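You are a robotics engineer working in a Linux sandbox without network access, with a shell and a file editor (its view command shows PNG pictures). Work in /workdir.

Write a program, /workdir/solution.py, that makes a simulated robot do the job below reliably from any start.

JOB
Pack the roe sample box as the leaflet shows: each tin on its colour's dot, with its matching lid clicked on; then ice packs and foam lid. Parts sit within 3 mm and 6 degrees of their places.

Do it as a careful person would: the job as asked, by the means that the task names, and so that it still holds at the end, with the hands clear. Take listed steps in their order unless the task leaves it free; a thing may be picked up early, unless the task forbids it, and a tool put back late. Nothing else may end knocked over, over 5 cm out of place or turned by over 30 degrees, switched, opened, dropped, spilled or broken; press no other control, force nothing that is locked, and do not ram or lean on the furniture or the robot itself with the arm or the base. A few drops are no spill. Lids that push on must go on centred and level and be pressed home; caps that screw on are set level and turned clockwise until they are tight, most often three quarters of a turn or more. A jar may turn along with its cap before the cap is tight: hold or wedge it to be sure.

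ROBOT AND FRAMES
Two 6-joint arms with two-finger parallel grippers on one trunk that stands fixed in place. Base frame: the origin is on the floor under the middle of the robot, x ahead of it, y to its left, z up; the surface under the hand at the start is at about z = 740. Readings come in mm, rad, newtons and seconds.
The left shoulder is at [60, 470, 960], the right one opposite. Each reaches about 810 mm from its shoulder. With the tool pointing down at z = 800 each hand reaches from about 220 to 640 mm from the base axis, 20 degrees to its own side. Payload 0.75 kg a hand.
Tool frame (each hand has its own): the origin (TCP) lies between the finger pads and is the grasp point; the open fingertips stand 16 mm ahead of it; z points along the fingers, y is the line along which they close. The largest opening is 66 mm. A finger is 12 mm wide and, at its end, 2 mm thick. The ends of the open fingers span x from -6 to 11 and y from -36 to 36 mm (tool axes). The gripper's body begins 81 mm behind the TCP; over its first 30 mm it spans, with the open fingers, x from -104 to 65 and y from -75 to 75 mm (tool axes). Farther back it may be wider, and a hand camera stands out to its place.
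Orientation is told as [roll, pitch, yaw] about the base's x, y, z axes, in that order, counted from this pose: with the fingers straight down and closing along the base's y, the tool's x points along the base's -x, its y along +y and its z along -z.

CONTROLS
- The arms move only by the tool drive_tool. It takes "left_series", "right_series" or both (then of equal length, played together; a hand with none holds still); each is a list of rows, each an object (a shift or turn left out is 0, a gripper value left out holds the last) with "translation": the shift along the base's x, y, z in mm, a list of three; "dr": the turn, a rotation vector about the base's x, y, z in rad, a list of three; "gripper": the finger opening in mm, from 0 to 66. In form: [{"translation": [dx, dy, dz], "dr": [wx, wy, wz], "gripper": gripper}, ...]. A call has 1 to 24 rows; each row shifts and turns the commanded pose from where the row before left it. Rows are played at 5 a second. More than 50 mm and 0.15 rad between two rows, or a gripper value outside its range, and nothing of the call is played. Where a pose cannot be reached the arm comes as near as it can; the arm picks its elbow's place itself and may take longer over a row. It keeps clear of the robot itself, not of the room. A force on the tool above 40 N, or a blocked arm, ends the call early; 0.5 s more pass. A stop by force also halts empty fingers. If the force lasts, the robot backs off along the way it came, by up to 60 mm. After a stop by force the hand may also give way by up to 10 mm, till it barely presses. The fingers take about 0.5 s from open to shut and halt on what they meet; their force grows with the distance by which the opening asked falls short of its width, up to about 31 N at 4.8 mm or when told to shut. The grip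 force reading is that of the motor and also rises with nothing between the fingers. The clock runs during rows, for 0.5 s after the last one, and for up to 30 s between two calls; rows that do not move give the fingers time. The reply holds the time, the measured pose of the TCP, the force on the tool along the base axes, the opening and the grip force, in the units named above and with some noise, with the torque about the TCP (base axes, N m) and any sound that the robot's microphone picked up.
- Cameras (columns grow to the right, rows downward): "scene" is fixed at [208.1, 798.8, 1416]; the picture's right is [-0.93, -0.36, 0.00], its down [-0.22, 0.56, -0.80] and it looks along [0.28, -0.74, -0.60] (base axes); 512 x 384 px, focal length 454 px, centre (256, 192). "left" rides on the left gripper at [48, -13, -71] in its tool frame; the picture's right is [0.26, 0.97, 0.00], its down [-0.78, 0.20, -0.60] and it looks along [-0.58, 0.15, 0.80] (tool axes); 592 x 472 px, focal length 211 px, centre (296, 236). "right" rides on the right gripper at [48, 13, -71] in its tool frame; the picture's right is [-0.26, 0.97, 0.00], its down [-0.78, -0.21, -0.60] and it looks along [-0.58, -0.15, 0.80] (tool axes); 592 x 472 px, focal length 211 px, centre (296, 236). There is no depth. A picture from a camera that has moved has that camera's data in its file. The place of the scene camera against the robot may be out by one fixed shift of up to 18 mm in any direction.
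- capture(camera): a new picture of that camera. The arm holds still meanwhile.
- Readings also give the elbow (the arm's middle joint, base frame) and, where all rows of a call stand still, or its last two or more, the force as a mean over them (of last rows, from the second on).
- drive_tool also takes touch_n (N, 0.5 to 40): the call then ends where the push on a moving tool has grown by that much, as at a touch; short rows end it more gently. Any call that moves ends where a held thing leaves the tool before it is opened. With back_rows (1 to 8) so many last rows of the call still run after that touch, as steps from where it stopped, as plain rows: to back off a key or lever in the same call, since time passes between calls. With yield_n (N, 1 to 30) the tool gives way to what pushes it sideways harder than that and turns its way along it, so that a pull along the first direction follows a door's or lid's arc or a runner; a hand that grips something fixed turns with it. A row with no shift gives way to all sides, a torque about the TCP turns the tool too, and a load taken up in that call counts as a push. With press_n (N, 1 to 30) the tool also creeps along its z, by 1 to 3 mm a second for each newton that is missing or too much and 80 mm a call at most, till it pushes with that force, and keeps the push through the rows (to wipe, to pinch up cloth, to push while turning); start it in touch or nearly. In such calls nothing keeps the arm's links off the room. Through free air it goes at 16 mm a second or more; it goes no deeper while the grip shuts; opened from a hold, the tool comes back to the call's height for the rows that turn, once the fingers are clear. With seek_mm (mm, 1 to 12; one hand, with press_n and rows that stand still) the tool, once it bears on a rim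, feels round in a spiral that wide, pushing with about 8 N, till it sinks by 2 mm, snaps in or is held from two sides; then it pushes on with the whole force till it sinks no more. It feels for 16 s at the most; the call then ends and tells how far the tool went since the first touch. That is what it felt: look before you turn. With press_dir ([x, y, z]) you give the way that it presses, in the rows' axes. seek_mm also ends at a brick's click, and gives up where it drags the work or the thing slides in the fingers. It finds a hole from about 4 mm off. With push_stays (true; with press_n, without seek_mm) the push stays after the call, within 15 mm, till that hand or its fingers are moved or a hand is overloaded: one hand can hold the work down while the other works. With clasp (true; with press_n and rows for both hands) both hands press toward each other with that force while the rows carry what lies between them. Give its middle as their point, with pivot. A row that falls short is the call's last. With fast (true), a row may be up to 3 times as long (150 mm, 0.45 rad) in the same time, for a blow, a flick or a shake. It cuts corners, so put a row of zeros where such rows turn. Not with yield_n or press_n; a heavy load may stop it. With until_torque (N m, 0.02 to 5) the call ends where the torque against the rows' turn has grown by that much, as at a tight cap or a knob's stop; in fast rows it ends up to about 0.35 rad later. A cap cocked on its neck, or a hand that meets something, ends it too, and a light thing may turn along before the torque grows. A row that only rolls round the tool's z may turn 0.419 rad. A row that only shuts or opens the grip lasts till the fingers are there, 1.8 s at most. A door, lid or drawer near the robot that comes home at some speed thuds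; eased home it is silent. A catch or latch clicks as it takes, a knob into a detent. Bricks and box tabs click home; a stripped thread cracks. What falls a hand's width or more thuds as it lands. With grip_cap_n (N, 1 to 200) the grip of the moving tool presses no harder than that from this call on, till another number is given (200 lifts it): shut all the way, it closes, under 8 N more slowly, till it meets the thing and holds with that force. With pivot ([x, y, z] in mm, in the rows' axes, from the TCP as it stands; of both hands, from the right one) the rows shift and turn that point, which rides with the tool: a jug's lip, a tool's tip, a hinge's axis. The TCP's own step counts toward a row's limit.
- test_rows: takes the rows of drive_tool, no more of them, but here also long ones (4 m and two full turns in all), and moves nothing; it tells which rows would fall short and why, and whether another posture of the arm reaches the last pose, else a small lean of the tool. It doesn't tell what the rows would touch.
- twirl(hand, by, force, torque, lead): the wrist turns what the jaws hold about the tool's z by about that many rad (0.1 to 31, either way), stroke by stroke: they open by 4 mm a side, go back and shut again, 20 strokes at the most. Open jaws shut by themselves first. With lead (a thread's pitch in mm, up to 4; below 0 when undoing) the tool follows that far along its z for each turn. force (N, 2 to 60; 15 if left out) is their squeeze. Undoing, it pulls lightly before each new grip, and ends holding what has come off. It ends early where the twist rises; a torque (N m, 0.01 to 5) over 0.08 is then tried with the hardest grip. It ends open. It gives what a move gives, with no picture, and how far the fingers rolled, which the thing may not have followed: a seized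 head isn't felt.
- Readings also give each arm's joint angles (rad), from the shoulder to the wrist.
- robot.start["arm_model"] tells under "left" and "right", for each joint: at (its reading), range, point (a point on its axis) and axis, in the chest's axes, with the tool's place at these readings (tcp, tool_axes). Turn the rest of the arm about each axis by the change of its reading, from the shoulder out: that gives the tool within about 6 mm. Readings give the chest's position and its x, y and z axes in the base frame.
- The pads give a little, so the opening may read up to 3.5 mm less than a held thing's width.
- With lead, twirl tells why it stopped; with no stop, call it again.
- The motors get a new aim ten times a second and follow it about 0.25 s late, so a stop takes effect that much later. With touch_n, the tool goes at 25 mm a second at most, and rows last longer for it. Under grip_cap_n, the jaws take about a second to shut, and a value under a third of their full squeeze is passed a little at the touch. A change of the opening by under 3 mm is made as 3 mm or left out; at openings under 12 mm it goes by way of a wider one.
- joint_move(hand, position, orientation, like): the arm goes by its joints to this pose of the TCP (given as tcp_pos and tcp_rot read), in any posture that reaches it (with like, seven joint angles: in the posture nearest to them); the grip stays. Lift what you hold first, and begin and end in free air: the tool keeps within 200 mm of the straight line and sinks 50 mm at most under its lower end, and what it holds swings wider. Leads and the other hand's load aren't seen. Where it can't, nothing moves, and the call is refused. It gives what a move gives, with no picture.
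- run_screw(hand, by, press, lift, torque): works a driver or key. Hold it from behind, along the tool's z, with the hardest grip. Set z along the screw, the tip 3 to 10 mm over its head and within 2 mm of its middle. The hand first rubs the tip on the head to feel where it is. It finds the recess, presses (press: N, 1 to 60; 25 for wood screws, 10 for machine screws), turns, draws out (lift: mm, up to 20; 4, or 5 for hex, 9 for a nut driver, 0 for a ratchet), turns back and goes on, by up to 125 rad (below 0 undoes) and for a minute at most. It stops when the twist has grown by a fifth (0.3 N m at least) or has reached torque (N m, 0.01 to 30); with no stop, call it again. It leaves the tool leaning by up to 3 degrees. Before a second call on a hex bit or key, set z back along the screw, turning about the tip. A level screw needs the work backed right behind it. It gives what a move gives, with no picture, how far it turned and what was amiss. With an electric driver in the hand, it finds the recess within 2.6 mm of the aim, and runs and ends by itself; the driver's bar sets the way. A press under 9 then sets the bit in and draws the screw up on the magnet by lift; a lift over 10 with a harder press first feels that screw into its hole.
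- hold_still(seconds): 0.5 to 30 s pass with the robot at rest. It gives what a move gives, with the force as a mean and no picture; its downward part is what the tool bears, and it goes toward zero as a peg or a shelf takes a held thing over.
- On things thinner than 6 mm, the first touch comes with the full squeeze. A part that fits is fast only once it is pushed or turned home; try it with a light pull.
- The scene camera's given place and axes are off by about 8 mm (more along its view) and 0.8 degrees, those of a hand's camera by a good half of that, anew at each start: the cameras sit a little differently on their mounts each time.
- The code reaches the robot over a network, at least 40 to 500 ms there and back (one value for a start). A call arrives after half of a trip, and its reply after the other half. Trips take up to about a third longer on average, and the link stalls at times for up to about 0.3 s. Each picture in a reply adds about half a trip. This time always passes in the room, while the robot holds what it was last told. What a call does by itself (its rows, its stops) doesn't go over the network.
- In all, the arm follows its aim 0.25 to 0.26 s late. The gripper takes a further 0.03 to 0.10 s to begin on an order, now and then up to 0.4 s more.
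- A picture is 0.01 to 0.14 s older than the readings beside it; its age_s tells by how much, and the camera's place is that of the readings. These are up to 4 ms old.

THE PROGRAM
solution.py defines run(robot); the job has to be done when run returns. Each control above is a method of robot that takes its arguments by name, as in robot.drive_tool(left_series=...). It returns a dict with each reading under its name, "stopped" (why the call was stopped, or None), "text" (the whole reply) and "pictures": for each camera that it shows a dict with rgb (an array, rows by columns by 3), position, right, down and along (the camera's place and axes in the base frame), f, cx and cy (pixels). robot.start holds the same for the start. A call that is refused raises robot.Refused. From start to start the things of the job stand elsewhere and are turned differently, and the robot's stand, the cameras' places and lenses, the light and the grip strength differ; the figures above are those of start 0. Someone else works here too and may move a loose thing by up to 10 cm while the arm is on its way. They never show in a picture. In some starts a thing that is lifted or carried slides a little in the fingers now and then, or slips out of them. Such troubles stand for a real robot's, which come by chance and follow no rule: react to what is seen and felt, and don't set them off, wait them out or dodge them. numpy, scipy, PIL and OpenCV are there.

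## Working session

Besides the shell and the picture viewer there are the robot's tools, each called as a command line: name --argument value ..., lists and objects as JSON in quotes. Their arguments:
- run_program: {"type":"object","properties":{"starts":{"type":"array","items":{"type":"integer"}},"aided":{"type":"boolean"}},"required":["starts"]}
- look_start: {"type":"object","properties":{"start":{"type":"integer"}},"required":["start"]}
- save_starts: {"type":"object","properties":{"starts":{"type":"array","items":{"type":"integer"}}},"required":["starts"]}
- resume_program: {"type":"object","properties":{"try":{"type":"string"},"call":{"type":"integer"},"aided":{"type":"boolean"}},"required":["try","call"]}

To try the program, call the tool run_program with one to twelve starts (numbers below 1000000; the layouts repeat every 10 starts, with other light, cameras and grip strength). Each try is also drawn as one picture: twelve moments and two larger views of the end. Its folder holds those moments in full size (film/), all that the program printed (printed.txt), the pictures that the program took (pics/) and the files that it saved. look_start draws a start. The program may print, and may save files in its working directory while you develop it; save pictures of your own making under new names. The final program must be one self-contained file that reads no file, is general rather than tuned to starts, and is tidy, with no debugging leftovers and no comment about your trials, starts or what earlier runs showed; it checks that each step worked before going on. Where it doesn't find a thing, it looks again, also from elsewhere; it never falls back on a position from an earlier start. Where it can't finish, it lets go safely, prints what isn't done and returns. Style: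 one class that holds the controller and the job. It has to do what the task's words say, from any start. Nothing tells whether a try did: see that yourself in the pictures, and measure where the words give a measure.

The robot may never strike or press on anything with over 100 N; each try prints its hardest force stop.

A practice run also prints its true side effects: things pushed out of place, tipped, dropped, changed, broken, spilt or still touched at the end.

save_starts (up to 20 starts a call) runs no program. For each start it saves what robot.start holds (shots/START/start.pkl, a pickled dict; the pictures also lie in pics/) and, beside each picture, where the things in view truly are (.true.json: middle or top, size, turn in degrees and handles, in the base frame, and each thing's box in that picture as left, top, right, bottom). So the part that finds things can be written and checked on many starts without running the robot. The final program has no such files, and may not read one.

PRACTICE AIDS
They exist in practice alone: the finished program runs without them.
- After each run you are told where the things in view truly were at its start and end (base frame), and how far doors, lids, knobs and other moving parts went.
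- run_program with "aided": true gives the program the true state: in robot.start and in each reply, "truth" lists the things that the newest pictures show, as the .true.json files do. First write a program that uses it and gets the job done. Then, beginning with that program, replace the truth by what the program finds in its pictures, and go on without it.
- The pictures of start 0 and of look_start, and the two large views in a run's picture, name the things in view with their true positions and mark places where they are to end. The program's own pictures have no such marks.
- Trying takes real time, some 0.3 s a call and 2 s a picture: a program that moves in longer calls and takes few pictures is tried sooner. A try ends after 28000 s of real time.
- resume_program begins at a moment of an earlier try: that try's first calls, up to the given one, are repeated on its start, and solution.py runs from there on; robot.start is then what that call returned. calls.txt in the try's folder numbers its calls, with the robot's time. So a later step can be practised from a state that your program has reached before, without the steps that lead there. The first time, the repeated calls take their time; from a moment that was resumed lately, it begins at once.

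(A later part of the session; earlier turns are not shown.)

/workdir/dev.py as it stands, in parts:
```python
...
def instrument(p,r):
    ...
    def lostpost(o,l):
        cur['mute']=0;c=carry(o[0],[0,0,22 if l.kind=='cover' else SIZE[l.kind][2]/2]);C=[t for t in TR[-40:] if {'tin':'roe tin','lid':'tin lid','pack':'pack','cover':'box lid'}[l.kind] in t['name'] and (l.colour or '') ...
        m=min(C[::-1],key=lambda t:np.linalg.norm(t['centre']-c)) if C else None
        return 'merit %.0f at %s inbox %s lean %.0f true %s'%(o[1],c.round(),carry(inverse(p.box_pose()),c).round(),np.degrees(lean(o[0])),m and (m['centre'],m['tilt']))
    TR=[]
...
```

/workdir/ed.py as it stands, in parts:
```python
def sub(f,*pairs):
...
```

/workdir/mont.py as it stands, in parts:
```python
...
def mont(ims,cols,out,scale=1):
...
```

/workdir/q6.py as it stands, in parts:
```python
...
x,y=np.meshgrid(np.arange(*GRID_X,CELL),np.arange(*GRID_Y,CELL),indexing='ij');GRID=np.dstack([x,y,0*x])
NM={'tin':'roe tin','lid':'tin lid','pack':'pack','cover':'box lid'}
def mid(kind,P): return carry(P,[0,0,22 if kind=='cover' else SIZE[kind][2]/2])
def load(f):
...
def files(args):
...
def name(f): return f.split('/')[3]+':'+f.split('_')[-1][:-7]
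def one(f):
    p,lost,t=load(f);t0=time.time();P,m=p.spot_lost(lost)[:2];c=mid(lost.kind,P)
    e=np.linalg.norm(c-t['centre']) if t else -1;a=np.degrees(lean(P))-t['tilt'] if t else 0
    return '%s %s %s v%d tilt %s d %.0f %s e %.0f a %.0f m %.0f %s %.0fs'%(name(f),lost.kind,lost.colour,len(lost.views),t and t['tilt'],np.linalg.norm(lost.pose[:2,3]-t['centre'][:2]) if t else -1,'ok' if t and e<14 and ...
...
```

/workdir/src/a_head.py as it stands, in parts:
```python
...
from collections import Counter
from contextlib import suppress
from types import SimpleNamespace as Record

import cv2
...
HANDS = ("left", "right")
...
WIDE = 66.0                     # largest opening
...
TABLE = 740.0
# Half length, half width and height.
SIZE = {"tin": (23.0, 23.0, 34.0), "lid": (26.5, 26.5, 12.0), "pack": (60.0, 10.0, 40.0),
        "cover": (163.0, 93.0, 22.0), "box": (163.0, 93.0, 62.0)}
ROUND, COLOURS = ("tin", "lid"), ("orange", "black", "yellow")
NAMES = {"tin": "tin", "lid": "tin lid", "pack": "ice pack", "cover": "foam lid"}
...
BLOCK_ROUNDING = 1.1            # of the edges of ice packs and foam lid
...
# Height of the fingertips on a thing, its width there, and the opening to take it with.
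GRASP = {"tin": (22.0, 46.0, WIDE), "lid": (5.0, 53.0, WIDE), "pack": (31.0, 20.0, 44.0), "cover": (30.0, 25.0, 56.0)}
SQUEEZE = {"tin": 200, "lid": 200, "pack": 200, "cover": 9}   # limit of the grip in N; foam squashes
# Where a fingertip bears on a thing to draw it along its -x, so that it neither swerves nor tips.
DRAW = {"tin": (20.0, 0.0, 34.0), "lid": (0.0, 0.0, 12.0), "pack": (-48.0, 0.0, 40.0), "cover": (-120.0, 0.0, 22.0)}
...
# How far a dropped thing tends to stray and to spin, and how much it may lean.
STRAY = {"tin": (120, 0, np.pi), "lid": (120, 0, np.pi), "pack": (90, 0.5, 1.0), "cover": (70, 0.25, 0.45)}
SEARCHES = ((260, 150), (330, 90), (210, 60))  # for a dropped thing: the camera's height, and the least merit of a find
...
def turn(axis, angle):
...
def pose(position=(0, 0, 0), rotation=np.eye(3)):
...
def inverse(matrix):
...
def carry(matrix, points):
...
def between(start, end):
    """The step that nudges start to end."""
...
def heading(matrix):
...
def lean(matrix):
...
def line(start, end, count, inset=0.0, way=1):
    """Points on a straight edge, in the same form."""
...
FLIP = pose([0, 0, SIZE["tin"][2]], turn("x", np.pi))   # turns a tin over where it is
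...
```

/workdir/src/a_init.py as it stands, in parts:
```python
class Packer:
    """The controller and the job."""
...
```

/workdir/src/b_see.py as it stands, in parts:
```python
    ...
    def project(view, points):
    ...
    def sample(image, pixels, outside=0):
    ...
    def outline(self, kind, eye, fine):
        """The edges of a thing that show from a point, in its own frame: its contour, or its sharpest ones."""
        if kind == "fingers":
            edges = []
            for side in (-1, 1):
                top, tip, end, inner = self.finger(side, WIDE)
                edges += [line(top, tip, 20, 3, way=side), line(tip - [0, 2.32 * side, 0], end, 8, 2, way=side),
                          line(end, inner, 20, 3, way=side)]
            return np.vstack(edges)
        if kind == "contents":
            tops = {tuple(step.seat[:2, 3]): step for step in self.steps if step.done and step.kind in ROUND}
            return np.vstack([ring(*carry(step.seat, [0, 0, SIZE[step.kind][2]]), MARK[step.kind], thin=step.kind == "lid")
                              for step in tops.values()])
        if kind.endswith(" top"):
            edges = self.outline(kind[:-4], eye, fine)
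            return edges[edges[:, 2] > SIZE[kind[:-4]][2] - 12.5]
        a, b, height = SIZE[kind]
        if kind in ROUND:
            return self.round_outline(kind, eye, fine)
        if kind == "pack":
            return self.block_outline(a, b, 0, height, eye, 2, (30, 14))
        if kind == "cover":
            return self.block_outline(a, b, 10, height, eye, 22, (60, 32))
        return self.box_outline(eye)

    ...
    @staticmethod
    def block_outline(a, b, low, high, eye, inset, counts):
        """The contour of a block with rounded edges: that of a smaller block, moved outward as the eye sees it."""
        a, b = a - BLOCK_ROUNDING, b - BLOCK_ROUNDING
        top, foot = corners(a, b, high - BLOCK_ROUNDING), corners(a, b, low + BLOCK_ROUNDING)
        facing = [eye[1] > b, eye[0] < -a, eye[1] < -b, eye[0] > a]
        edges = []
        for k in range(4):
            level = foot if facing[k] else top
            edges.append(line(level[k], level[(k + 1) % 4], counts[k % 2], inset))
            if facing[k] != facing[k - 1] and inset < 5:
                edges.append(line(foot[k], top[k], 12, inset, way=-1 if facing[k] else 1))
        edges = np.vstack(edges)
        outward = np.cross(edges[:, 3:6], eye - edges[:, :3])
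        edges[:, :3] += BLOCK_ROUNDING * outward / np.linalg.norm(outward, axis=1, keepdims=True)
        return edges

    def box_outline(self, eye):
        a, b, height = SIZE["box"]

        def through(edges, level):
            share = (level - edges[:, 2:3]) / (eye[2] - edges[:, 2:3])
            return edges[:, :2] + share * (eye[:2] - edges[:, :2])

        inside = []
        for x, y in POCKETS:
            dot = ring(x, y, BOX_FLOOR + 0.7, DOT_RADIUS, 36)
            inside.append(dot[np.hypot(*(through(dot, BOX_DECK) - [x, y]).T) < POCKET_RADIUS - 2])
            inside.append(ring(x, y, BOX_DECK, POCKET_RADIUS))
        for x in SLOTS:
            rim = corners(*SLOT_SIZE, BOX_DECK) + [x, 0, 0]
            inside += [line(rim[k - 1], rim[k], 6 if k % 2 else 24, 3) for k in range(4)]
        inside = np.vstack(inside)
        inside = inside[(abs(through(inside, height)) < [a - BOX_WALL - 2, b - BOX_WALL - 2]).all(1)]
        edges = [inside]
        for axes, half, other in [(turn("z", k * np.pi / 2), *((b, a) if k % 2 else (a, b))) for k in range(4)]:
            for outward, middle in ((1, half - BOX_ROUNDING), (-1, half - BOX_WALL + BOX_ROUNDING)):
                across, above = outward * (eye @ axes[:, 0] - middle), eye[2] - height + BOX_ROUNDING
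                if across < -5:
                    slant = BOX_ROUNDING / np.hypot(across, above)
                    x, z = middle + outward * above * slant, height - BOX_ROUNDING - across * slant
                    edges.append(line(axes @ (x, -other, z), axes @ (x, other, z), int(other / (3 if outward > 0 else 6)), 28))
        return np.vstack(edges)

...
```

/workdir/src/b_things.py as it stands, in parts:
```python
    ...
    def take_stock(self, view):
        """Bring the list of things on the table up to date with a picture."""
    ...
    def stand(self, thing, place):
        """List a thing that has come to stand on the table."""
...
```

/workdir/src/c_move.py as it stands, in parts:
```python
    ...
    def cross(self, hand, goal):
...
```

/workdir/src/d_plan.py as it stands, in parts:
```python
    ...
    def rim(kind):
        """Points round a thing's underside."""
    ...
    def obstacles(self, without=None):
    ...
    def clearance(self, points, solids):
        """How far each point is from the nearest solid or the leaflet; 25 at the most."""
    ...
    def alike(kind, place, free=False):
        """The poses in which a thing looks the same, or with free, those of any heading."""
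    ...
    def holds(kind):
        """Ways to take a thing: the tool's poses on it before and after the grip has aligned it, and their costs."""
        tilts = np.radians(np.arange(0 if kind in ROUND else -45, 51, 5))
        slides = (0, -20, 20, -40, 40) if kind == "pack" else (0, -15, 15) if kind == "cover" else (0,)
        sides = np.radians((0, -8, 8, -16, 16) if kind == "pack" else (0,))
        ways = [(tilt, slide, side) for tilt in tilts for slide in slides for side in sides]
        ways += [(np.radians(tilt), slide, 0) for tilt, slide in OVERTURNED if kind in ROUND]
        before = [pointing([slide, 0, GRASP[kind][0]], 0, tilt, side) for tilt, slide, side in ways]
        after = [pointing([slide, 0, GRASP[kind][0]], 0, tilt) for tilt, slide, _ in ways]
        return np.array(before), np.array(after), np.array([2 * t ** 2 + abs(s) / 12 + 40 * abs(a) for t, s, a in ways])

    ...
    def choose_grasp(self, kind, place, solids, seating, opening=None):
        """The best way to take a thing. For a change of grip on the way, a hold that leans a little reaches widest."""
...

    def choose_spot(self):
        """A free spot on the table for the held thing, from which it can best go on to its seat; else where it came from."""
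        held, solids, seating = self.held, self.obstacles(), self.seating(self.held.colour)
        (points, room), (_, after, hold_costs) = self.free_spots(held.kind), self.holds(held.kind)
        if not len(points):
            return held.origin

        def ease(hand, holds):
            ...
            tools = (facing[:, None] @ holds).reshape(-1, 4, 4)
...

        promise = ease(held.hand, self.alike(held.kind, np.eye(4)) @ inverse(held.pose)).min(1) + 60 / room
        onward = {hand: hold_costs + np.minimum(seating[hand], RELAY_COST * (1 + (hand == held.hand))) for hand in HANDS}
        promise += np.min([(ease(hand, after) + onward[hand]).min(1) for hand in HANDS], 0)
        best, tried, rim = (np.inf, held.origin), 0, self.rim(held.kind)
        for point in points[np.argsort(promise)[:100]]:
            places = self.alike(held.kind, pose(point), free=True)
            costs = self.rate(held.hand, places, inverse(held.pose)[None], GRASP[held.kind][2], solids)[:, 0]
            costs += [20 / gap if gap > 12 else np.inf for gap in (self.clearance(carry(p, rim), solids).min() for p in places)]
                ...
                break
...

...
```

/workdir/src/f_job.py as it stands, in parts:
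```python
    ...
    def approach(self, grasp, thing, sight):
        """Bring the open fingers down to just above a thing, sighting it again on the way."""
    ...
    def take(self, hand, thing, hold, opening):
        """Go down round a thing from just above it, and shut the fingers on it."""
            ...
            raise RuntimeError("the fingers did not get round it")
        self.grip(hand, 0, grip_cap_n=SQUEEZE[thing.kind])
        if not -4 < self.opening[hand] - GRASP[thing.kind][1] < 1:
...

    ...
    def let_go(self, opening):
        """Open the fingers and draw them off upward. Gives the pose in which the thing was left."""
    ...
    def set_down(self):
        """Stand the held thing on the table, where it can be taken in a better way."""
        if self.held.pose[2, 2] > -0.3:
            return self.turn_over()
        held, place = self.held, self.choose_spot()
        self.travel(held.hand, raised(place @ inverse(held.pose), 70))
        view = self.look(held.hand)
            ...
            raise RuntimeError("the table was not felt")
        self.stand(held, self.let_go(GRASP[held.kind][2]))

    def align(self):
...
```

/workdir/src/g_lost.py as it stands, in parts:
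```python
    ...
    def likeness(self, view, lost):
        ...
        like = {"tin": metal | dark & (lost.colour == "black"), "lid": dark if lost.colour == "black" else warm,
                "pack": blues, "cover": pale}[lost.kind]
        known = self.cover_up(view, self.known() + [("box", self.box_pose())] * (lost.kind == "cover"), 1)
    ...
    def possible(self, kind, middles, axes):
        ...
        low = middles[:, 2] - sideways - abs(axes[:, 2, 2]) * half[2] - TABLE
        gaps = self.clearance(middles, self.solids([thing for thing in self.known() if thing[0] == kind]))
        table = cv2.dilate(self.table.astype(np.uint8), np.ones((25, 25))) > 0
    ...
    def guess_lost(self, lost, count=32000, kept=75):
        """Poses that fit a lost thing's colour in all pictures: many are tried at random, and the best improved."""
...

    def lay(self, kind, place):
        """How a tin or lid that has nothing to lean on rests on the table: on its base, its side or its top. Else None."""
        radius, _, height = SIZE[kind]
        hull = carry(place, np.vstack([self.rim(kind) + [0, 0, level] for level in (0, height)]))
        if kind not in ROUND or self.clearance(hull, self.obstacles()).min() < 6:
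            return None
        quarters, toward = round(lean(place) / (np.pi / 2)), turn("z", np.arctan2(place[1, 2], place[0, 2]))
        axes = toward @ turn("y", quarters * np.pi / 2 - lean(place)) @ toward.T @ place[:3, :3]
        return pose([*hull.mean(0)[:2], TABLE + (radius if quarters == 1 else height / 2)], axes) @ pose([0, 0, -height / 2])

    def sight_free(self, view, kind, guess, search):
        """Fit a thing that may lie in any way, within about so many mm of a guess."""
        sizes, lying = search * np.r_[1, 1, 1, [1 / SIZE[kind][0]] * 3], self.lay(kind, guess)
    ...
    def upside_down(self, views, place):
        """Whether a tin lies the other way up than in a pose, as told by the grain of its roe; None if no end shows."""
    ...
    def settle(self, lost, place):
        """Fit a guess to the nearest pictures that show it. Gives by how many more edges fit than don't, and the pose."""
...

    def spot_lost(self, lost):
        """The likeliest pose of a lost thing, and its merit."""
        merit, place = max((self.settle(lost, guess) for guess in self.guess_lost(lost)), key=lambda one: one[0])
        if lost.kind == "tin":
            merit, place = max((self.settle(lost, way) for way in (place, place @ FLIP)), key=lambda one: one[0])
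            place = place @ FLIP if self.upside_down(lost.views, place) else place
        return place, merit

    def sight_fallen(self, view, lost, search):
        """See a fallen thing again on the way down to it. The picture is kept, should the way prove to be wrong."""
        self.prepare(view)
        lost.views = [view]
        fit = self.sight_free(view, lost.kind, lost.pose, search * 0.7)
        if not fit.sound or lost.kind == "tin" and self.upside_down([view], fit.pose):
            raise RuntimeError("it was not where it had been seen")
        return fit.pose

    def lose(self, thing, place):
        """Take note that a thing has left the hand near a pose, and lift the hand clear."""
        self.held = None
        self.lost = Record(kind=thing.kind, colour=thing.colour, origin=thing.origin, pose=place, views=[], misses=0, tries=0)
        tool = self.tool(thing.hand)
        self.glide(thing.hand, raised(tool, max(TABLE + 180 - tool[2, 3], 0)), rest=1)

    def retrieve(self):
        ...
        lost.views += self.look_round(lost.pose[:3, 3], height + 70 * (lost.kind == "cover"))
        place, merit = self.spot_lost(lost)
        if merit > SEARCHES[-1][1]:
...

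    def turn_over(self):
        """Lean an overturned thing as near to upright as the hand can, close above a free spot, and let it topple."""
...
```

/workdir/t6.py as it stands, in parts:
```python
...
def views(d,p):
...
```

View /workdir/v/a.png

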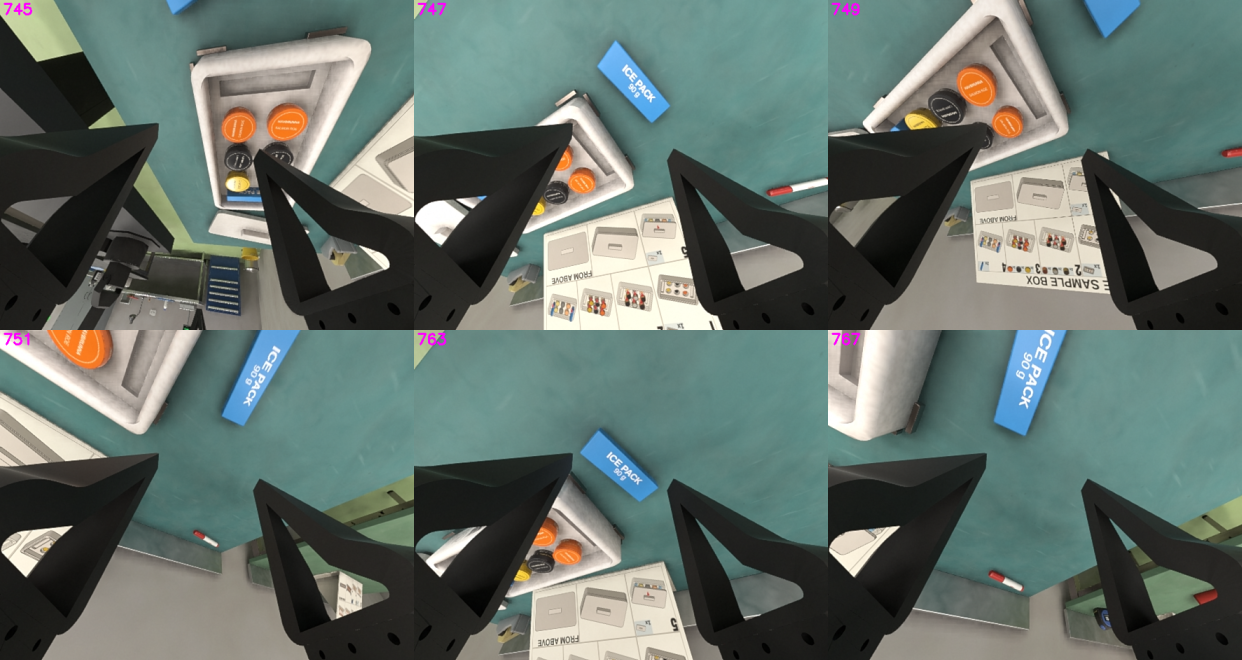

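```bash
cd /workdir && export OMP_NUM_THREADS=1 && cat > /tmp/e.py <<'E'
from ed import *
sub('a_head.py',('''from contextlib import suppress
''','''from contextlib import suppress
from itertools import product
'''),('''# Half length, half width and height.
SIZE = {"tin": (23.0, 23.0, 34.0), "lid": (26.5, 26.5, 12.0), "pack": (60.0, 10.0, 40.0),
        "cover": (163.0, 93.0, 22.0), "box": (163.0, 93.0, 62.0)}
''','''FLAT = "pack lying flat"        # a fallen ice pack is sought and taken as a kind of its own
# Half length, half width and height.
SIZE = {"tin": (23.0, 23.0, 34.0), "lid": (26.5, 26.5, 12.0), "pack": (60.0, 10.0, 40.0), FLAT: (60.0, 20.0, 20.0),
        "cover": (163.0, 93.0, 22.0), "box": (163.0, 93.0, 62.0)}
'''),('''ROUND, COLOURS = ("tin", "lid"), ("orange", "black", "yellow")''','''ROUND, PACKS, COLOURS = ("tin", "lid"), ("pack", FLAT), ("orange", "black", "yellow")'''),
('''"pack": (31.0, 20.0, 44.0), "cover": (30.0, 25.0, 56.0)}
SQUEEZE = {"tin": 200, "lid": 200, "pack": 200, "cover": 9}   # limit of the grip in N; foam squashes
''','''"pack": (31.0, 20.0, 44.0), FLAT: (7.0, 40.0, 62.0),
         "cover": (30.0, 25.0, 56.0)}
FULL_GRIP, FOAM_GRIP = 200, 9   # limits of the grip in N
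'''),('''"pack": (90, 0.5, 1.0), "cover"''','''"pack": (90, 0.5, 1.0), FLAT: (90, 0.5, 1.0), "cover"'''))
sub('f_job.py',('grip_cap_n=SQUEEZE[thing.kind]','grip_cap_n=FOAM_GRIP if thing.kind == "cover" else FULL_GRIP'),
('''        if self.held.pose[2, 2] > -0.3:
            return self.turn_over()
        held, place = self.held, self.choose_spot()
''','''        if self.held.kind in ROUND and self.held.pose[2, 2] > -0.3:
            return self.turn_over()
        held, place = self.held, self.choose_spot()
'''),('''        self.stand(held, self.let_go(GRASP[held.kind][2]))
''','''        if lean(place) > 1:
            self.lose(held, self.let_go(WIDE))
        else:
            self.stand(held, self.let_go(GRASP[held.kind][2]))
'''))
sub('b_see.py',('''        if kind == "pack":
            return self.block_outline(a, b, 0, height, eye, 2, (30, 14))
        if kind == "cover":
            return self.block_outline(a, b, 10, height, eye, 22, (60, 32))
''','''        if kind in PACKS:
            return self.block_outline(a, b, 0, height, eye, 2, (30, 14, 12))
        if kind == "cover":
            return self.block_outline(a, b, 10, height, eye, 22, (60, 32))
'''))
between('b_see.py','''    def block_outline(''','''    def box_outline(''','''    def block_outline(a, b, low, high, eye, inset, counts):
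        """The contour of a block with rounded edges: that of a smaller block, moved outward as the eye sees it."""
        middle, half = np.array([0, 0, (high + low) / 2]), np.array([a, b, (high - low) / 2]) - BLOCK_ROUNDING
        edges = []
        for sides in product((-1, 0, 1), repeat=3):
            along = np.equal(sides, 0)
            if along.sum() == 1 and along.argmax() < len(counts) and (sides * (eye - middle) > half).sum() == 1:
                outward = np.cross(along * 1.0, eye - middle - sides * half)
                way = np.sign(outward @ (sides * half))
                point = middle + sides * half + BLOCK_ROUNDING * way * outward / np.linalg.norm(outward)
                edges.append(line(point - along * half, point + along * half, counts[along.argmax()], inset, way))
        return np.vstack(edges or [np.zeros((0, 7))])

''')
sub('d_plan.py',('''        tilts = np.radians(np.arange(0 if kind in ROUND else -45, 51, 5))
        slides = (0, -20, 20, -40, 40) if kind == "pack" else (0, -15, 15) if kind == "cover" else (0,)
''','''        tilts = np.radians((-50, -45, -40, 40, 45, 50) if kind == FLAT else np.arange(0 if kind in ROUND else -45, 51, 5))
        slides = (0, -20, 20, -40, 40) if kind == "pack" else (0,) if kind in ROUND else (0, -15, 15)
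'''),('''    def choose_spot(self):
''','''    def stance(self):
        """The held thing's pose on a spot of the table. An ice pack that was taken flat can only be stood on end."""
        if abs(self.held.pose[1, 2]) < 0.7:
            return np.eye(4)
        (length, _, height), end = SIZE["pack"], np.sign(self.held.pose[2, 0])
        return pose([-end * height / 2, 0, length], turn("y", end * np.pi / 2))

    def choose_spot(self):
'''),('''        held, solids, seating = self.held, self.obstacles(), self.seating(self.held.colour)
''','''        held, solids, seating, stance = self.held, self.obstacles(), self.seating(self.held.colour), self.stance()
'''),('''            return held.origin
''','''            return held.origin @ stance
'''),('''self.alike(held.kind, np.eye(4)) @ inverse(held.pose))''','''self.alike(held.kind, np.eye(4)) @ stance @ inverse(held.pose))'''),
('''(ease(hand, after) + onward''','''(ease(hand, stance @ after) + onward'''),
('''(np.inf, held.origin), 0''','''(np.inf, held.origin @ stance), 0'''),
('''pose(point), free=True)
''','''pose(point), free=True) @ stance
'''))
sub('g_lost.py',('''                "pack": blues, "cover": pale}[lost.kind]''','''                "pack": blues, FLAT: blues, "cover": pale}[lost.kind]'''),
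('''if thing[0] == kind]))''','''if kind.startswith(thing[0])]))'''))
between('g_lost.py','    def lay(','    def sight_free(','''    def lay(self, kind, place):
        """How a thing that has nothing to lean on rests on the table: on the side that is most nearly down. Else None."""
        half, up = np.array(SIZE[kind]) * [1, 1, 0.5], place[2, :3]
        hull = carry(place, np.vstack([self.rim(kind) + [0, 0, level] for level in (0, 2 * half[2])]))
        if self.clearance(hull, self.obstacles()).min() < 6:
            return None
        rest = max(up * (np.array([[1, 1, 0], [0, 0, 1]]) if kind in ROUND else np.eye(3)), key=np.linalg.norm)
        rest /= np.linalg.norm(rest)
        axes = place[:3, :3] @ Rotation.from_quat([*np.cross(rest, up), 1 + rest @ up]).as_matrix()
        return pose([*hull.mean(0)[:2], TABLE + np.linalg.norm(rest * half)], axes) @ pose([0, 0, -half[2]])

''')
between('g_lost.py','    def spot_lost(','    def sight_fallen(','''    def spot_lost(self, lost):
        """The merit, the likeliest pose and the kind of a lost thing, which may well be just where it was left."""
        finds = [(*self.settle(lost, lost.pose), lost.kind)]
        for kind in () if finds[0][0] > SEARCHES[0][1] else PACKS if lost.kind in PACKS else (lost.kind,):
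            sought = Record(**{**vars(lost), "kind": kind})
            finds += [(*self.settle(sought, guess), kind) for guess in self.guess_lost(sought)]
        merit, place, kind = max(finds, key=lambda one: one[0])
        if kind == "tin":
            merit, place = max((self.settle(lost, way) for way in (place, place @ FLIP)), key=lambda one: one[0])
            place = place @ FLIP if self.upside_down(lost.views, place) else place
        return merit, place, kind

    def unflatten(self, view, place):
        """An ice pack's own frame in that of the pack lying flat. The longer line of its print is the upper one."""
        _, width, height = SIZE[FLAT]
        x, y = np.meshgrid(np.arange(-30.0, 30.1), np.arange(-16.0, 16.1))
        red, _, blue = cv2.split(self.sample(view.rgb, self.project(view, carry(place, np.dstack([x, y, 0 * x + height])))))
        ink = np.maximum(red / (blue + 4) - 0.6, 1e-4)
        outer, inner = (np.average(y[part], weights=ink[part]) for part in (abs(x) > 14, abs(x) < 10))
        top = 1 if outer > inner else -1
        return pose([0, -top * width, height / 2], turn("x", -top * np.pi / 2))

''')
between('g_lost.py','        place, merit = self.spot_lost(lost)','    def turn_over(','''        merit, place, kind = self.spot_lost(lost)
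        if merit > SEARCHES[-1][1]:
            lost.pose, lost.kind = place, kind
        if merit < least:
            lost.misses += 1
            self.lost = lost if lost.misses < len(SEARCHES) else None
            raise RuntimeError("it was not found where it fell")
        if kind != FLAT and carry(place, self.rim(kind))[:, 2].max() < TABLE + 7:
            self.stand(lost, place)
            for view in lost.views:
                self.take_stock(view)
        else:
            self.take_fallen(lost)
        self.lost = None

    def take_fallen(self, lost):
        """Take a thing as it lies; where room is short, with the fingers less wide."""
        seating, (_, width, opening) = self.seating(lost.colour), GRASP[lost.kind]
        if lost.kind == FLAT:
            seating = dict.fromkeys(HANDS, 0 * self.holds(FLAT)[2])
        grasps = (self.choose_grasp(lost.kind, lost.pose, self.obstacles(), seating, wide) for wide in (opening, width + 8))
        grasp = next((grasp for grasp in grasps if grasp.cost < np.inf), None)
        if grasp is None:
            raise LookupError("it fell where it can't be taken")
        self.approach(grasp, lost, self.sight_fallen)
        view, lost.misses = lost.views.pop(), 0
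        self.take(grasp.hand, lost, grasp.hold, grasp.opening)
        if lost.kind == FLAT:
            self.held.kind, self.held.pose = "pack", self.held.pose @ self.unflatten(view, lost.pose)

''')
sub('/workdir/x4.py',("cur['mute']=0;c=carry(o[0],","cur['mute']=0;l=Record(kind=o[2],colour=l.colour);o=o[1],o[0];c=carry(o[0],"),("'pack':'pack','cover':'box lid'}[l.kind]","'pack':'pack',FLAT:'pack','cover':'box lid'}[l.kind]"),("return 'merit %.0f","return l.kind+' merit %.0f"))
sub('/workdir/q6.py',("P,m=p.spot_lost(lost)[:2];c=mid(lost.kind,P)","m,P,lost.kind=p.spot_lost(lost);c=mid(lost.kind,P)"),("'pack':'pack',","'pack':'pack',FLAT:'pack',"))
E
PYTHONPATH=/workdir python3 /tmp/e.py; cat > q10.py <<'E'
from q6 import *
old={};exec(''.join(open(f).read() for f in sorted(glob.glob('/workdir/keep/src_025/*.py'))),old)
for eye in ([-50,13,110.],[100,-40,200.],[0,0,200.]):
    A=old['Packer'].block_outline(60,10,0,40,np.array(eye),2,(30,14));B=Packer.block_outline(60,10,0,40,np.array(eye),2,(30,14,12))
    d=np.linalg.norm(A[:,None,:3]-B[None,:,:3],axis=2);print(len(A),len(B),d.min(1).max().round(1),(A[:,3:6]*B[d.argmin(1),3:6]).sum(1).mean())
ims=[]
for f in files(['025_start60']):
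    p,lost,t=load(f);t0=time.time();m,P,k=p.spot_lost(lost);print(name(f),m,k,mid(k,P),np.degrees([lean(P),heading(P)]),time.time()-t0)
    for v in lost.views[-4:]:
        x,y=np.meshgrid(np.arange(-62,62,.5),np.arange(-22,22,.5));im=p.sample(v.rgb,p.project(v,carry(P,np.dstack([x,-y,0*x+20]))));im=np.clip(im[...,::-1],0,255).astype(np.uint8).copy()
        cv2.putText(im,'%+d'%p.unflatten(v,P)[1,2].round(),(3,14),0,.5,(0,255,255));ims.append(im)
mont(ims,4,'v/a.png',1)
E
python3 q10.py
```

```text
112 112 1.5 1.0
112 112 1.4 1.0
88 88 1.5 1.0
025_start60:751 149.99999999999997 pack lying flat [437.57 140.96 745.7 ] [ 0.25 17.  ] 11.723037004470825
025_start60:759 281.0 pack lying flat [437.55 140.93 745.79] [ 0.25 16.98] 17.743104696273804
025_start60:767 274.0 pack lying flat [438.35 139.11 747.67] [ 0.09 16.71] 17.10961365699768Traceback (most recent call last):
  File "/tmp/e.py", line 146, in <module>
    sub('/workdir/x4.py',("cur['mute']=0;c=carry(o[0],","cur['mute']=0;l=Record(kind=o[2],colour=l.colour);o=o[1],o[0];c=carry(o[0],"),("'pack':'pack','cover':'box lid'}[l.kind]","'pack':'pack',FLAT:'pack','cover':'box lid'}[l.kind]"),("return 'merit %.0f","return l.kind+' merit %.0f"))
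    ~~~^^^^^^^^^^^^^^^^^^^^^^^^^^^^^^^^^^^^^^^^^^^^^^^^^^^^^^^^^^^^^^^^^^^^^^^^^^^^^^^^^^^^^^^^^^^^^^^^^^^^^^^^^^^^^^^^^^^^^^^^^^^^^^^^^^^^^^^^^^^^^^^^^^^^^^^^^^^^^^^^^^^^^^^^^^^^^^^^^^^^^^^^^^^^^^^^^^^^^^^^^^^^^^^^^^^^^^^^^^^^^^^^^^^^^^^^^^^^^^^^^^^^^^^^^^^^^^^^^^^^^^^^^^^^^^^^^^^^^^^^
  File "/workdir/ed.py", line 4, in sub
    assert s.count(a)==1,(f,s.count(a),a);s=s.replace(a,b)
           ^^^^^^^^^^^^^
AssertionError: ('/workdir/x4.py', 0, "cur['mute']=0;c=carry(o[0],")
```

```bash
cd /workdir; ls; grep -n "lostpost" -r *.py | head; cat dev.py
```

```text
base.py
build.py
c1.py
c10.py
c11.py
c2.py
c3.py
c4.py
c5.py
c6.py
c7.py
c8.py
c9.py
cl.py
dev.py
e1.py
e2.py
e3.py
e4.py
ed.py
f1.py
f2.py
f3.py
f4.py
f5.py
f6.py
f7.py
f8.py
f9.py
g1.py
g2.py
g3.py
g4.py
g5.py
geo.py
keep
log.txt
mont.py
o2.py
off.py
pics
ps.py
q1.py
q10.py
q2.py
q3.py
q4.py
q5.py
q6.py
q7.py
q8.py
q9.py
rec.py
resume.txt
runs
s1.py
s2.py
shots
sl.py
slip.py
sm.py
solution.py
src
st.py
start0
sv.py
t1.py
t2.py
t3.py
t4.py
t5.py
t6.py
t7.py
t8.py
t9.py
tr.py
truth.py
u1.py
u10.py
u11.py
u2.py
u3.py
u4.py
u5.py
u6.py
u7.py
u8.py
u9.py
v
w1.py
w2.py
w3.py
w4.py
w5.py
x1.py
x2.py
x3.py
x4.py
x4b.py
x5.py
x6.py
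x7.py
x8.py
x9.py
dev.py:81:    def lostpost(o,l):
dev.py:88:    wrapm('capture',post=capt);wrapm('spot_lost',lostpre,lostpost);wrapm('turn_over',lambda:'');wrapm('lose',lambda t,x:(t.kind,x[:3,3].round()))
solution.py:1821:    def lostpost(o,l):
solution.py:1828:    wrapm('capture',post=capt);wrapm('spot_lost',lostpre,lostpost);wrapm('turn_over',lambda:'');wrapm('lose',lambda t,x:(t.kind,x[:3,3].round()))
import pickle,time,copy
np.set_printoptions(suppress=True,linewidth=200,precision=2)
class Tap:
    def __init__(s,robot): s.r=robot;s.start=robot.start;s.Refused=robot.Refused;s.n=0;s.f=open('calls.pkl','wb');pickle.dump(s.start,s.f);s.last=s.start
    def __getattr__(s,name):
        def call(**k):
            rep=getattr(s.r,name)(**k);s.n+=1;s.last=rep
            slim={a:b for a,b in rep.items() if a!='pictures'};slim['pictures']={c:{a:(cv2.imencode('.png',b)[1] if a=='rgb' else b) for a,b in p.items()} for c,p in rep.get('pictures',{}).items()}
            pickle.dump((name,k,slim),s.f);s.f.flush();return rep
        return call
LOG=open('log.txt','w')
def log(*a): print(*a,file=LOG,flush=True)
def hold_pose(at,yaw,tilt):
    R=turn('z',yaw)@turn('y',-tilt)@TOOL_DOWN[:3,:3]
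    return pose(np.array(at,float)-TIP*R[:,2],R)
def up(p,z): return nudge(p,np.array([0,0,z,0,0,0.]))
def save_state(p):
    import types
    pickle.dump({k:v for k,v in vars(p).items() if k not in('robot','reply') and not isinstance(v,types.FunctionType)},open('state.pkl','wb'))
def instrument(p,r):
    D=[1,1,1,57.3,57.3,57.3];stack=[]
    def wrapm(name,pre=None,post=None):
        f=getattr(p,name)
        def g(*a,**k):
            if pre: log(r.n,name,pre(*a,**k))
            try: o=f(*a,**k)
            except Exception as e:
                if pre: log(r.n,name,'RAISED',repr(e))
                raise
            if post:
                s=post(o,*a,**k)
                if s is not None: log(r.n,' ',name,s)
            return o
        setattr(p,name,g)
    def F(h): return 'F%s op%.1f %s %s'%(np.array(p.reply[h+'_wrist_force']).round(),p.opening[h],(p.reply['stopped'] or '')[:90],' '.join(l for l in p.reply['text'].split('\n') if 'heard' in l.lower()))
    def truth_rel(kind,at):
        T=r.last.get('truth')
        if not T: return ''
        T=T['things'] if isinstance(T,dict) else T
        B=[t for t in T if 'sample' in t['name']]
        if not B: return ''
        c=np.array(B[0]['centre'][:2]+[740.]);e=at-p.box_pose()[:3,3]+[0,0,SIZE[kind][2]/2 if kind!='cover' else 22]
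        C=[t for t in T if {'tin':'roe tin','lid':'tin lid','pack':'pack','cover':'box lid'}[kind] in t['name']]
        if not C: return ''
        m=min(C,key=lambda t:np.linalg.norm(t['centre']-c-e));return 'est-true %s'%(e-(m['centre']-c)).round(1)
    last={}
    FF=open('fits.pkl','wb')
    def fitpost(o,view,kind,*a,**k):
        if kind!='fingers' and not cur.get('mute'): pickle.dump((r.n,kind,{a:getattr(view,a) for a in ('hand','camera','f','centre','opening','read')},{a:b for a,b in vars(o).items()},p.mount,p.balance),FF);FF.flush()
        if kind not in last or o.count>last[kind].count: last[kind]=o
    def q(kind):
        o=last.pop(kind,None);return '-' if o is None else '%.2f/%d'%(o.share,o.count)
    wrapm('fit',post=fitpost);wrapm('look',post=lambda o,*a:last.clear())
    cur={}
    def inspre(step,seat): cur['step']=step;return '%s %s %s'%(step.kind,step.seat[:2,3],p.held.hand)
    def alignpost(o):
        c=p.carrying();s=p.box_pose()@cur['step'].seat;h=p.held.hand;ax=turn('z',p.bearing(h,c[:3,3]))
        return '%s box %s cont %s held %s rel(rad,tan,z) %s lean %.1f yaw %.1f inhand %s %s'%(o,q('box'),q('contents'),q(p.held.kind),((c-s)[:3,3]@ax).round(1),np.degrees(lean(c)),np.degrees(wrap(heading(c)-heading(s),np.pi)),p.held.pose[:3,3].round(1),truth_rel(p.held.kind,c[:3,3]))
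    wrapm('insert',inspre,lambda o,*a:o);wrapm('align',post=alignpost)
    wrapm('sink',post=lambda o,g:'%s %s'%((between(g,p.carrying())*D).round(1),F(p.held.hand)))
    wrapm('choose_thing',post=lambda o:'%s %s %s %s cost %.1f tilt %.0f'%(o[1].kind,o[1].colour,o[1].pose[:2,3].round(),o[0].hand,o[0].cost,np.degrees(np.arccos(-o[0].hold[2,2]*.999999))))
    wrapm('pick',lambda:'',lambda o:p.held and 'held %s op %.1f'%(p.held.pose[:3,3].round(1),p.opening[p.held.hand]))
    wrapm('learn',post=lambda o,v,f:'%s %.2f/%d/%.2f sur %.1f step %s'%(f.kind,f.share,f.count,f.shown,f.surprise,(f.step*D).round(1)) if hasattr(f,'kind') else None)
    wrapm('lower',post=lambda o,h,g,**k:'%s %s %s'%(o,(between(g,p.tool(h))*D).round(1),F(h)))
    wrapm('set_down',lambda:'');wrapm('choose_spot',post=lambda o:None if o is None else o[:2,3])
    wrapm('draw',lambda h,t,ho,l:(h,l));wrapm('press',lambda h,s:cur.update(press=1) or p.snaps>s.snaps,lambda o,h,s:cur.update(press=0) or ('clicked' if p.snaps>s.snaps else 'False'))
    wrapm('creep',post=lambda o,h,*a,**k:'%s %s'%(((p.tool(h)[:3,3]-(p.box_pose()@cur['step'].seat)[:3,3])).round(1),F(h)) if cur.get('press') else None)
    wrapm('sight_seated',post=lambda o,v,s:'box %s top %s %s %s'%(q('box'),q(s.kind+' top'),None if o is None else (between(s.seat,o)*D).round(1),'' if o is None else truth_rel(s.kind,(p.box_pose()@o)[:3,3])))
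    wrapm('detour',post=lambda o,h,pa:'%.0f'%max(distance(a,b) for a,b in zip(o,pa)) if max(distance(a,b) for a,b in zip(o,pa))>1 else None)
    g0=p.go_on
    def go_on(go):
        try: g0(go)
        except RuntimeError as e: log(r.n,'recover',repr(e));raise
    p.go_on=go_on
    wrapm('look_round',lambda x,*a:x)
    def lostpre(l):
        import gzip,types
        d={k:v for k,v in vars(p).items() if k not in('robot','reply','grid','lost') and not isinstance(v,types.FunctionType)}
        V=[Record(**{**{k:x for k,x in vars(v).items() if k not in('masks','boxed')},'rgb':v.rgb.astype(np.float16)}) for v in l.views]
        pickle.dump((d,Record(**{**vars(l),'views':V}),TR[-400:]),gzip.open('lost_%d.pkl.gz'%r.n,'wb',1));cur['mute']=1;return l.kind,l.colour,len(V)
    def lostpost(o,l):
        cur['mute']=0;c=carry(o[0],[0,0,22 if l.kind=='cover' else SIZE[l.kind][2]/2]);C=[t for t in TR[-40:] if {'tin':'roe tin','lid':'tin lid','pack':'pack','cover':'box lid'}[l.kind] in t['name'] and (l.colour or '') in t['name']]
        m=min(C[::-1],key=lambda t:np.linalg.norm(t['centre']-c)) if C else None
        return 'merit %.0f at %s inbox %s lean %.0f true %s'%(o[1],c.round(),carry(inverse(p.box_pose()),c).round(),np.degrees(lean(o[0])),m and (m['centre'],m['tilt']))
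    TR=[]
    def capt(o,h):
        t=r.last.get('truth') or [];TR.extend(t['things'] if isinstance(t,dict) else t)
    wrapm('capture',post=capt);wrapm('spot_lost',lostpre,lostpost);wrapm('turn_over',lambda:'');wrapm('lose',lambda t,x:(t.kind,x[:3,3].round()))
    wrapm('approach',lambda g,t,s:'%s hold %.0f op %.0f cost %.1f'%(g.hand,np.degrees(np.arccos(-g.hold[2,2]*.999999)),g.opening,g.cost))
    wrapm('sight_fallen',post=lambda o,v,l,s:'%s %s'%(q(l.kind),(between(l.pose,o)*D).round(1)));wrapm('survey',lambda *a:a)
    wrapm('play',post=lambda o,h,*a,**k:F(h) if o or 'heard' in p.reply['text'] else None)
```

```bash
cd /workdir; cat x4.py; echo ------; cat q6.py; echo ------; cat q10.py; echo -----; cat x8.py; echo ----; cat slip.py; echo ----; cat x7.py; echo; cat build.py
```

```text
def run(robot):
    import traceback
    r=Tap(robot);p=Packer(r);instrument(p,r)
    try: p.work()
    except Exception as e: log(traceback.format_exc());print(r.n,repr(e))
    print(r.n,'done',sum(s.done for s in p.steps))
------
import gzip,os
from t5 import *
x,y=np.meshgrid(np.arange(*GRID_X,CELL),np.arange(*GRID_Y,CELL),indexing='ij');GRID=np.dstack([x,y,0*x])
NM={'tin':'roe tin','lid':'tin lid','pack':'pack','cover':'box lid'}
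def mid(kind,P): return carry(P,[0,0,22 if kind=='cover' else SIZE[kind][2]/2])
def load(f):
    d,lost,TR=pickle.load(gzip.open(f));p=Packer.__new__(Packer);vars(p).update(d);p.grid=GRID;p.lost=lost
    for v in lost.views: v.rgb=v.rgb.astype(np.float32);p.prepare(v)
    K=[mid(k,P) for k,P in p.known() if k==lost.kind];C=[t for t in TR[-50:] if NM[lost.kind] in t['name'] and (lost.colour or '') in t['name'] and all(np.linalg.norm(k-t['centre'])>17 for k in K)]
    return p,lost,C[-1] if C else None
def files(args):
    out=[]
    for a in args:
        r,_,n=a.partition(':');out+=sorted(glob.glob('/workdir/runs/%s*/lost_%s.pkl.gz'%(r,n or '*')),key=lambda f:(f.split('/')[3],int(f.split('_')[-1][:-7])))
    return out
def name(f): return f.split('/')[3]+':'+f.split('_')[-1][:-7]
def one(f):
    p,lost,t=load(f);t0=time.time();P,m=p.spot_lost(lost)[:2];c=mid(lost.kind,P)
    e=np.linalg.norm(c-t['centre']) if t else -1;a=np.degrees(lean(P))-t['tilt'] if t else 0
    return '%s %s %s v%d tilt %s d %.0f %s e %.0f a %.0f m %.0f %s %.0fs'%(name(f),lost.kind,lost.colour,len(lost.views),t and t['tilt'],np.linalg.norm(lost.pose[:2,3]-t['centre'][:2]) if t else -1,'ok' if t and e<14 and abs(a)<10 else 'WRONG',e,a,m,getattr(p,'dbg',''),time.time()-t0)
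if __name__=='__main__':
    from multiprocessing import Pool
    for s in Pool(2).imap(one,files(sys.argv[1:])): print(s[4:],flush=True)
------
from q6 import *
old={};exec(''.join(open(f).read() for f in sorted(glob.glob('/workdir/keep/src_025/*.py'))),old)
for eye in ([-50,13,110.],[100,-40,200.],[0,0,200.]):
    A=old['Packer'].block_outline(60,10,0,40,np.array(eye),2,(30,14));B=Packer.block_outline(60,10,0,40,np.array(eye),2,(30,14,12))
    d=np.linalg.norm(A[:,None,:3]-B[None,:,:3],axis=2);print(len(A),len(B),d.min(1).max().round(1),(A[:,3:6]*B[d.argmin(1),3:6]).sum(1).mean())
ims=[]
for f in files(['025_start60']):
    p,lost,t=load(f);t0=time.time();m,P,k=p.spot_lost(lost);print(name(f),m,k,mid(k,P),np.degrees([lean(P),heading(P)]),time.time()-t0)
    for v in lost.views[-4:]:
        x,y=np.meshgrid(np.arange(-62,62,.5),np.arange(-22,22,.5));im=p.sample(v.rgb,p.project(v,carry(P,np.dstack([x,-y,0*x+20]))));im=np.clip(im[...,::-1],0,255).astype(np.uint8).copy()
        cv2.putText(im,'%+d'%p.unflatten(v,P)[1,2].round(),(3,14),0,.5,(0,255,255));ims.append(im)
mont(ims,4,'v/a.png',1)
-----
def run(robot):
    import traceback,gzip,glob
    d,n,*opt=open('/workdir/resume.txt').read().split()
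    r=Tap(robot);p=Packer.__new__(Packer);vars(p).update(pickle.load(gzip.open(glob.glob('/workdir/runs/%s*'%d)[0]+'/states/%s.pkl.gz'%n)))
    x,y=np.meshgrid(np.arange(*GRID_X,CELL),np.arange(*GRID_Y,CELL),indexing='ij');p.grid=np.dstack([x,y,0*x]);p.robot=r
    exec(' '.join(opt));instrument(p,r)
    try: p.work()
    except Exception as e: log(traceback.format_exc());print(r.n,repr(e))
    print(r.n,'done',sum(s.done for s in p.steps))
----
def snapshot(p,name):
    import types,gzip
    pickle.dump({k:v for k,v in vars(p).items() if k not in('robot','reply','grid') and not isinstance(v,types.FunctionType)},gzip.open(name+'.pkl.gz','wb',1))
def inject(p,r,chance,far=520,once=False):
    """practice only: open the fingers somewhere on the way"""
    rng=np.random.default_rng(int(abs(r.start['pictures']['scene']['position'][0])*1000)+SEED);st={'left':None,'n':0,'done':set()}
    tk=p.take
    def take(hand,thing,*a,**k):
        st['left']=None;o=tk(hand,thing,*a,**k)
        key=sum(s.done for s in p.steps)
        if rng.random()<chance[thing.kind] and not(once and key in st['done']): st['left']=rng.uniform(-30,110)
        return o
    p.take=take
    class Slippy:
        Refused=r.Refused;start=r.start
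        def __getattr__(s,n): return getattr(r,n)
        def drive_tool(s,**k):
            if p.held is None or st['left'] is None or len(k)>1: return r.drive_tool(**k)
            key,=k;rows=k[key]
            at=p.carrying()[:3,3]
            for i,row in enumerate(rows):
                at=at+row.get('translation',[0,0,0]);q=abs(carry(inverse(p.box_pose()),at)[:2])-[163,93]
                if q.max()<(80 if p.held.kind=='cover' else 25): st['left']-=np.linalg.norm(row.get('translation',[0,0,0]))
                if st['left']<0 and len(rows)>3 and i>2:
                    st['left']=None;st['done'].add(sum(s.done for s in p.steps))
                    rows=rows[:i]+[{**row,'gripper':min(66.,p.opening[p.held.hand]+14)}]+rows[i+1:i+2]
                    r.drive_tool(**{key:rows});rep=r.drive_tool(**{key:[{'gripper':0.},{}]})
                    log(r.n,'INJECT',p.held.kind,p.held.colour,'lift/row',i)
                    st['n']+=1
                    return {**rep,'stopped':'the held thing left the tool'}
            return r.drive_tool(**k)
    p.robot=Slippy();return st
SEED=0
----
def run(robot):
    import traceback
    r=Tap(robot);p=Packer(r);instrument(p,r);st=inject(p,r,dict(tin=.25,lid=.6,pack=.5,cover=1),once=True)
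    sv=p.survey;cnt=[0]
    def survey(s):
        cnt[0]+=1
        if cnt[0]>4: raise LookupError('too many surveys')
        return sv(s)
    p.survey=survey
    try: p.work()
    except Exception as e: log(traceback.format_exc());print(r.n,repr(e))
    print(r.n,'done',sum(s.done for s in p.steps),'slips',st['n'])

import sys,glob
def source(dev=True):
    s=''.join(open(f).read() for f in sorted(glob.glob('/workdir/src/*.py')));k="spread, good.mean(), good.sum(), shown.mean()\n";assert s.count(k)==1
    return s.replace(k,k+"            result.pixels, result.good, result.edges, result.res = pixels, good, edges[shown], np.where(strong, offsets - slopes @ change, np.nan)\n") if dev else s
if __name__=='__main__':
    open('/workdir/solution.py','w').write(source(len(sys.argv)>1)+''.join('\n\n'+open(f).read() for f in sys.argv[1:]))
```

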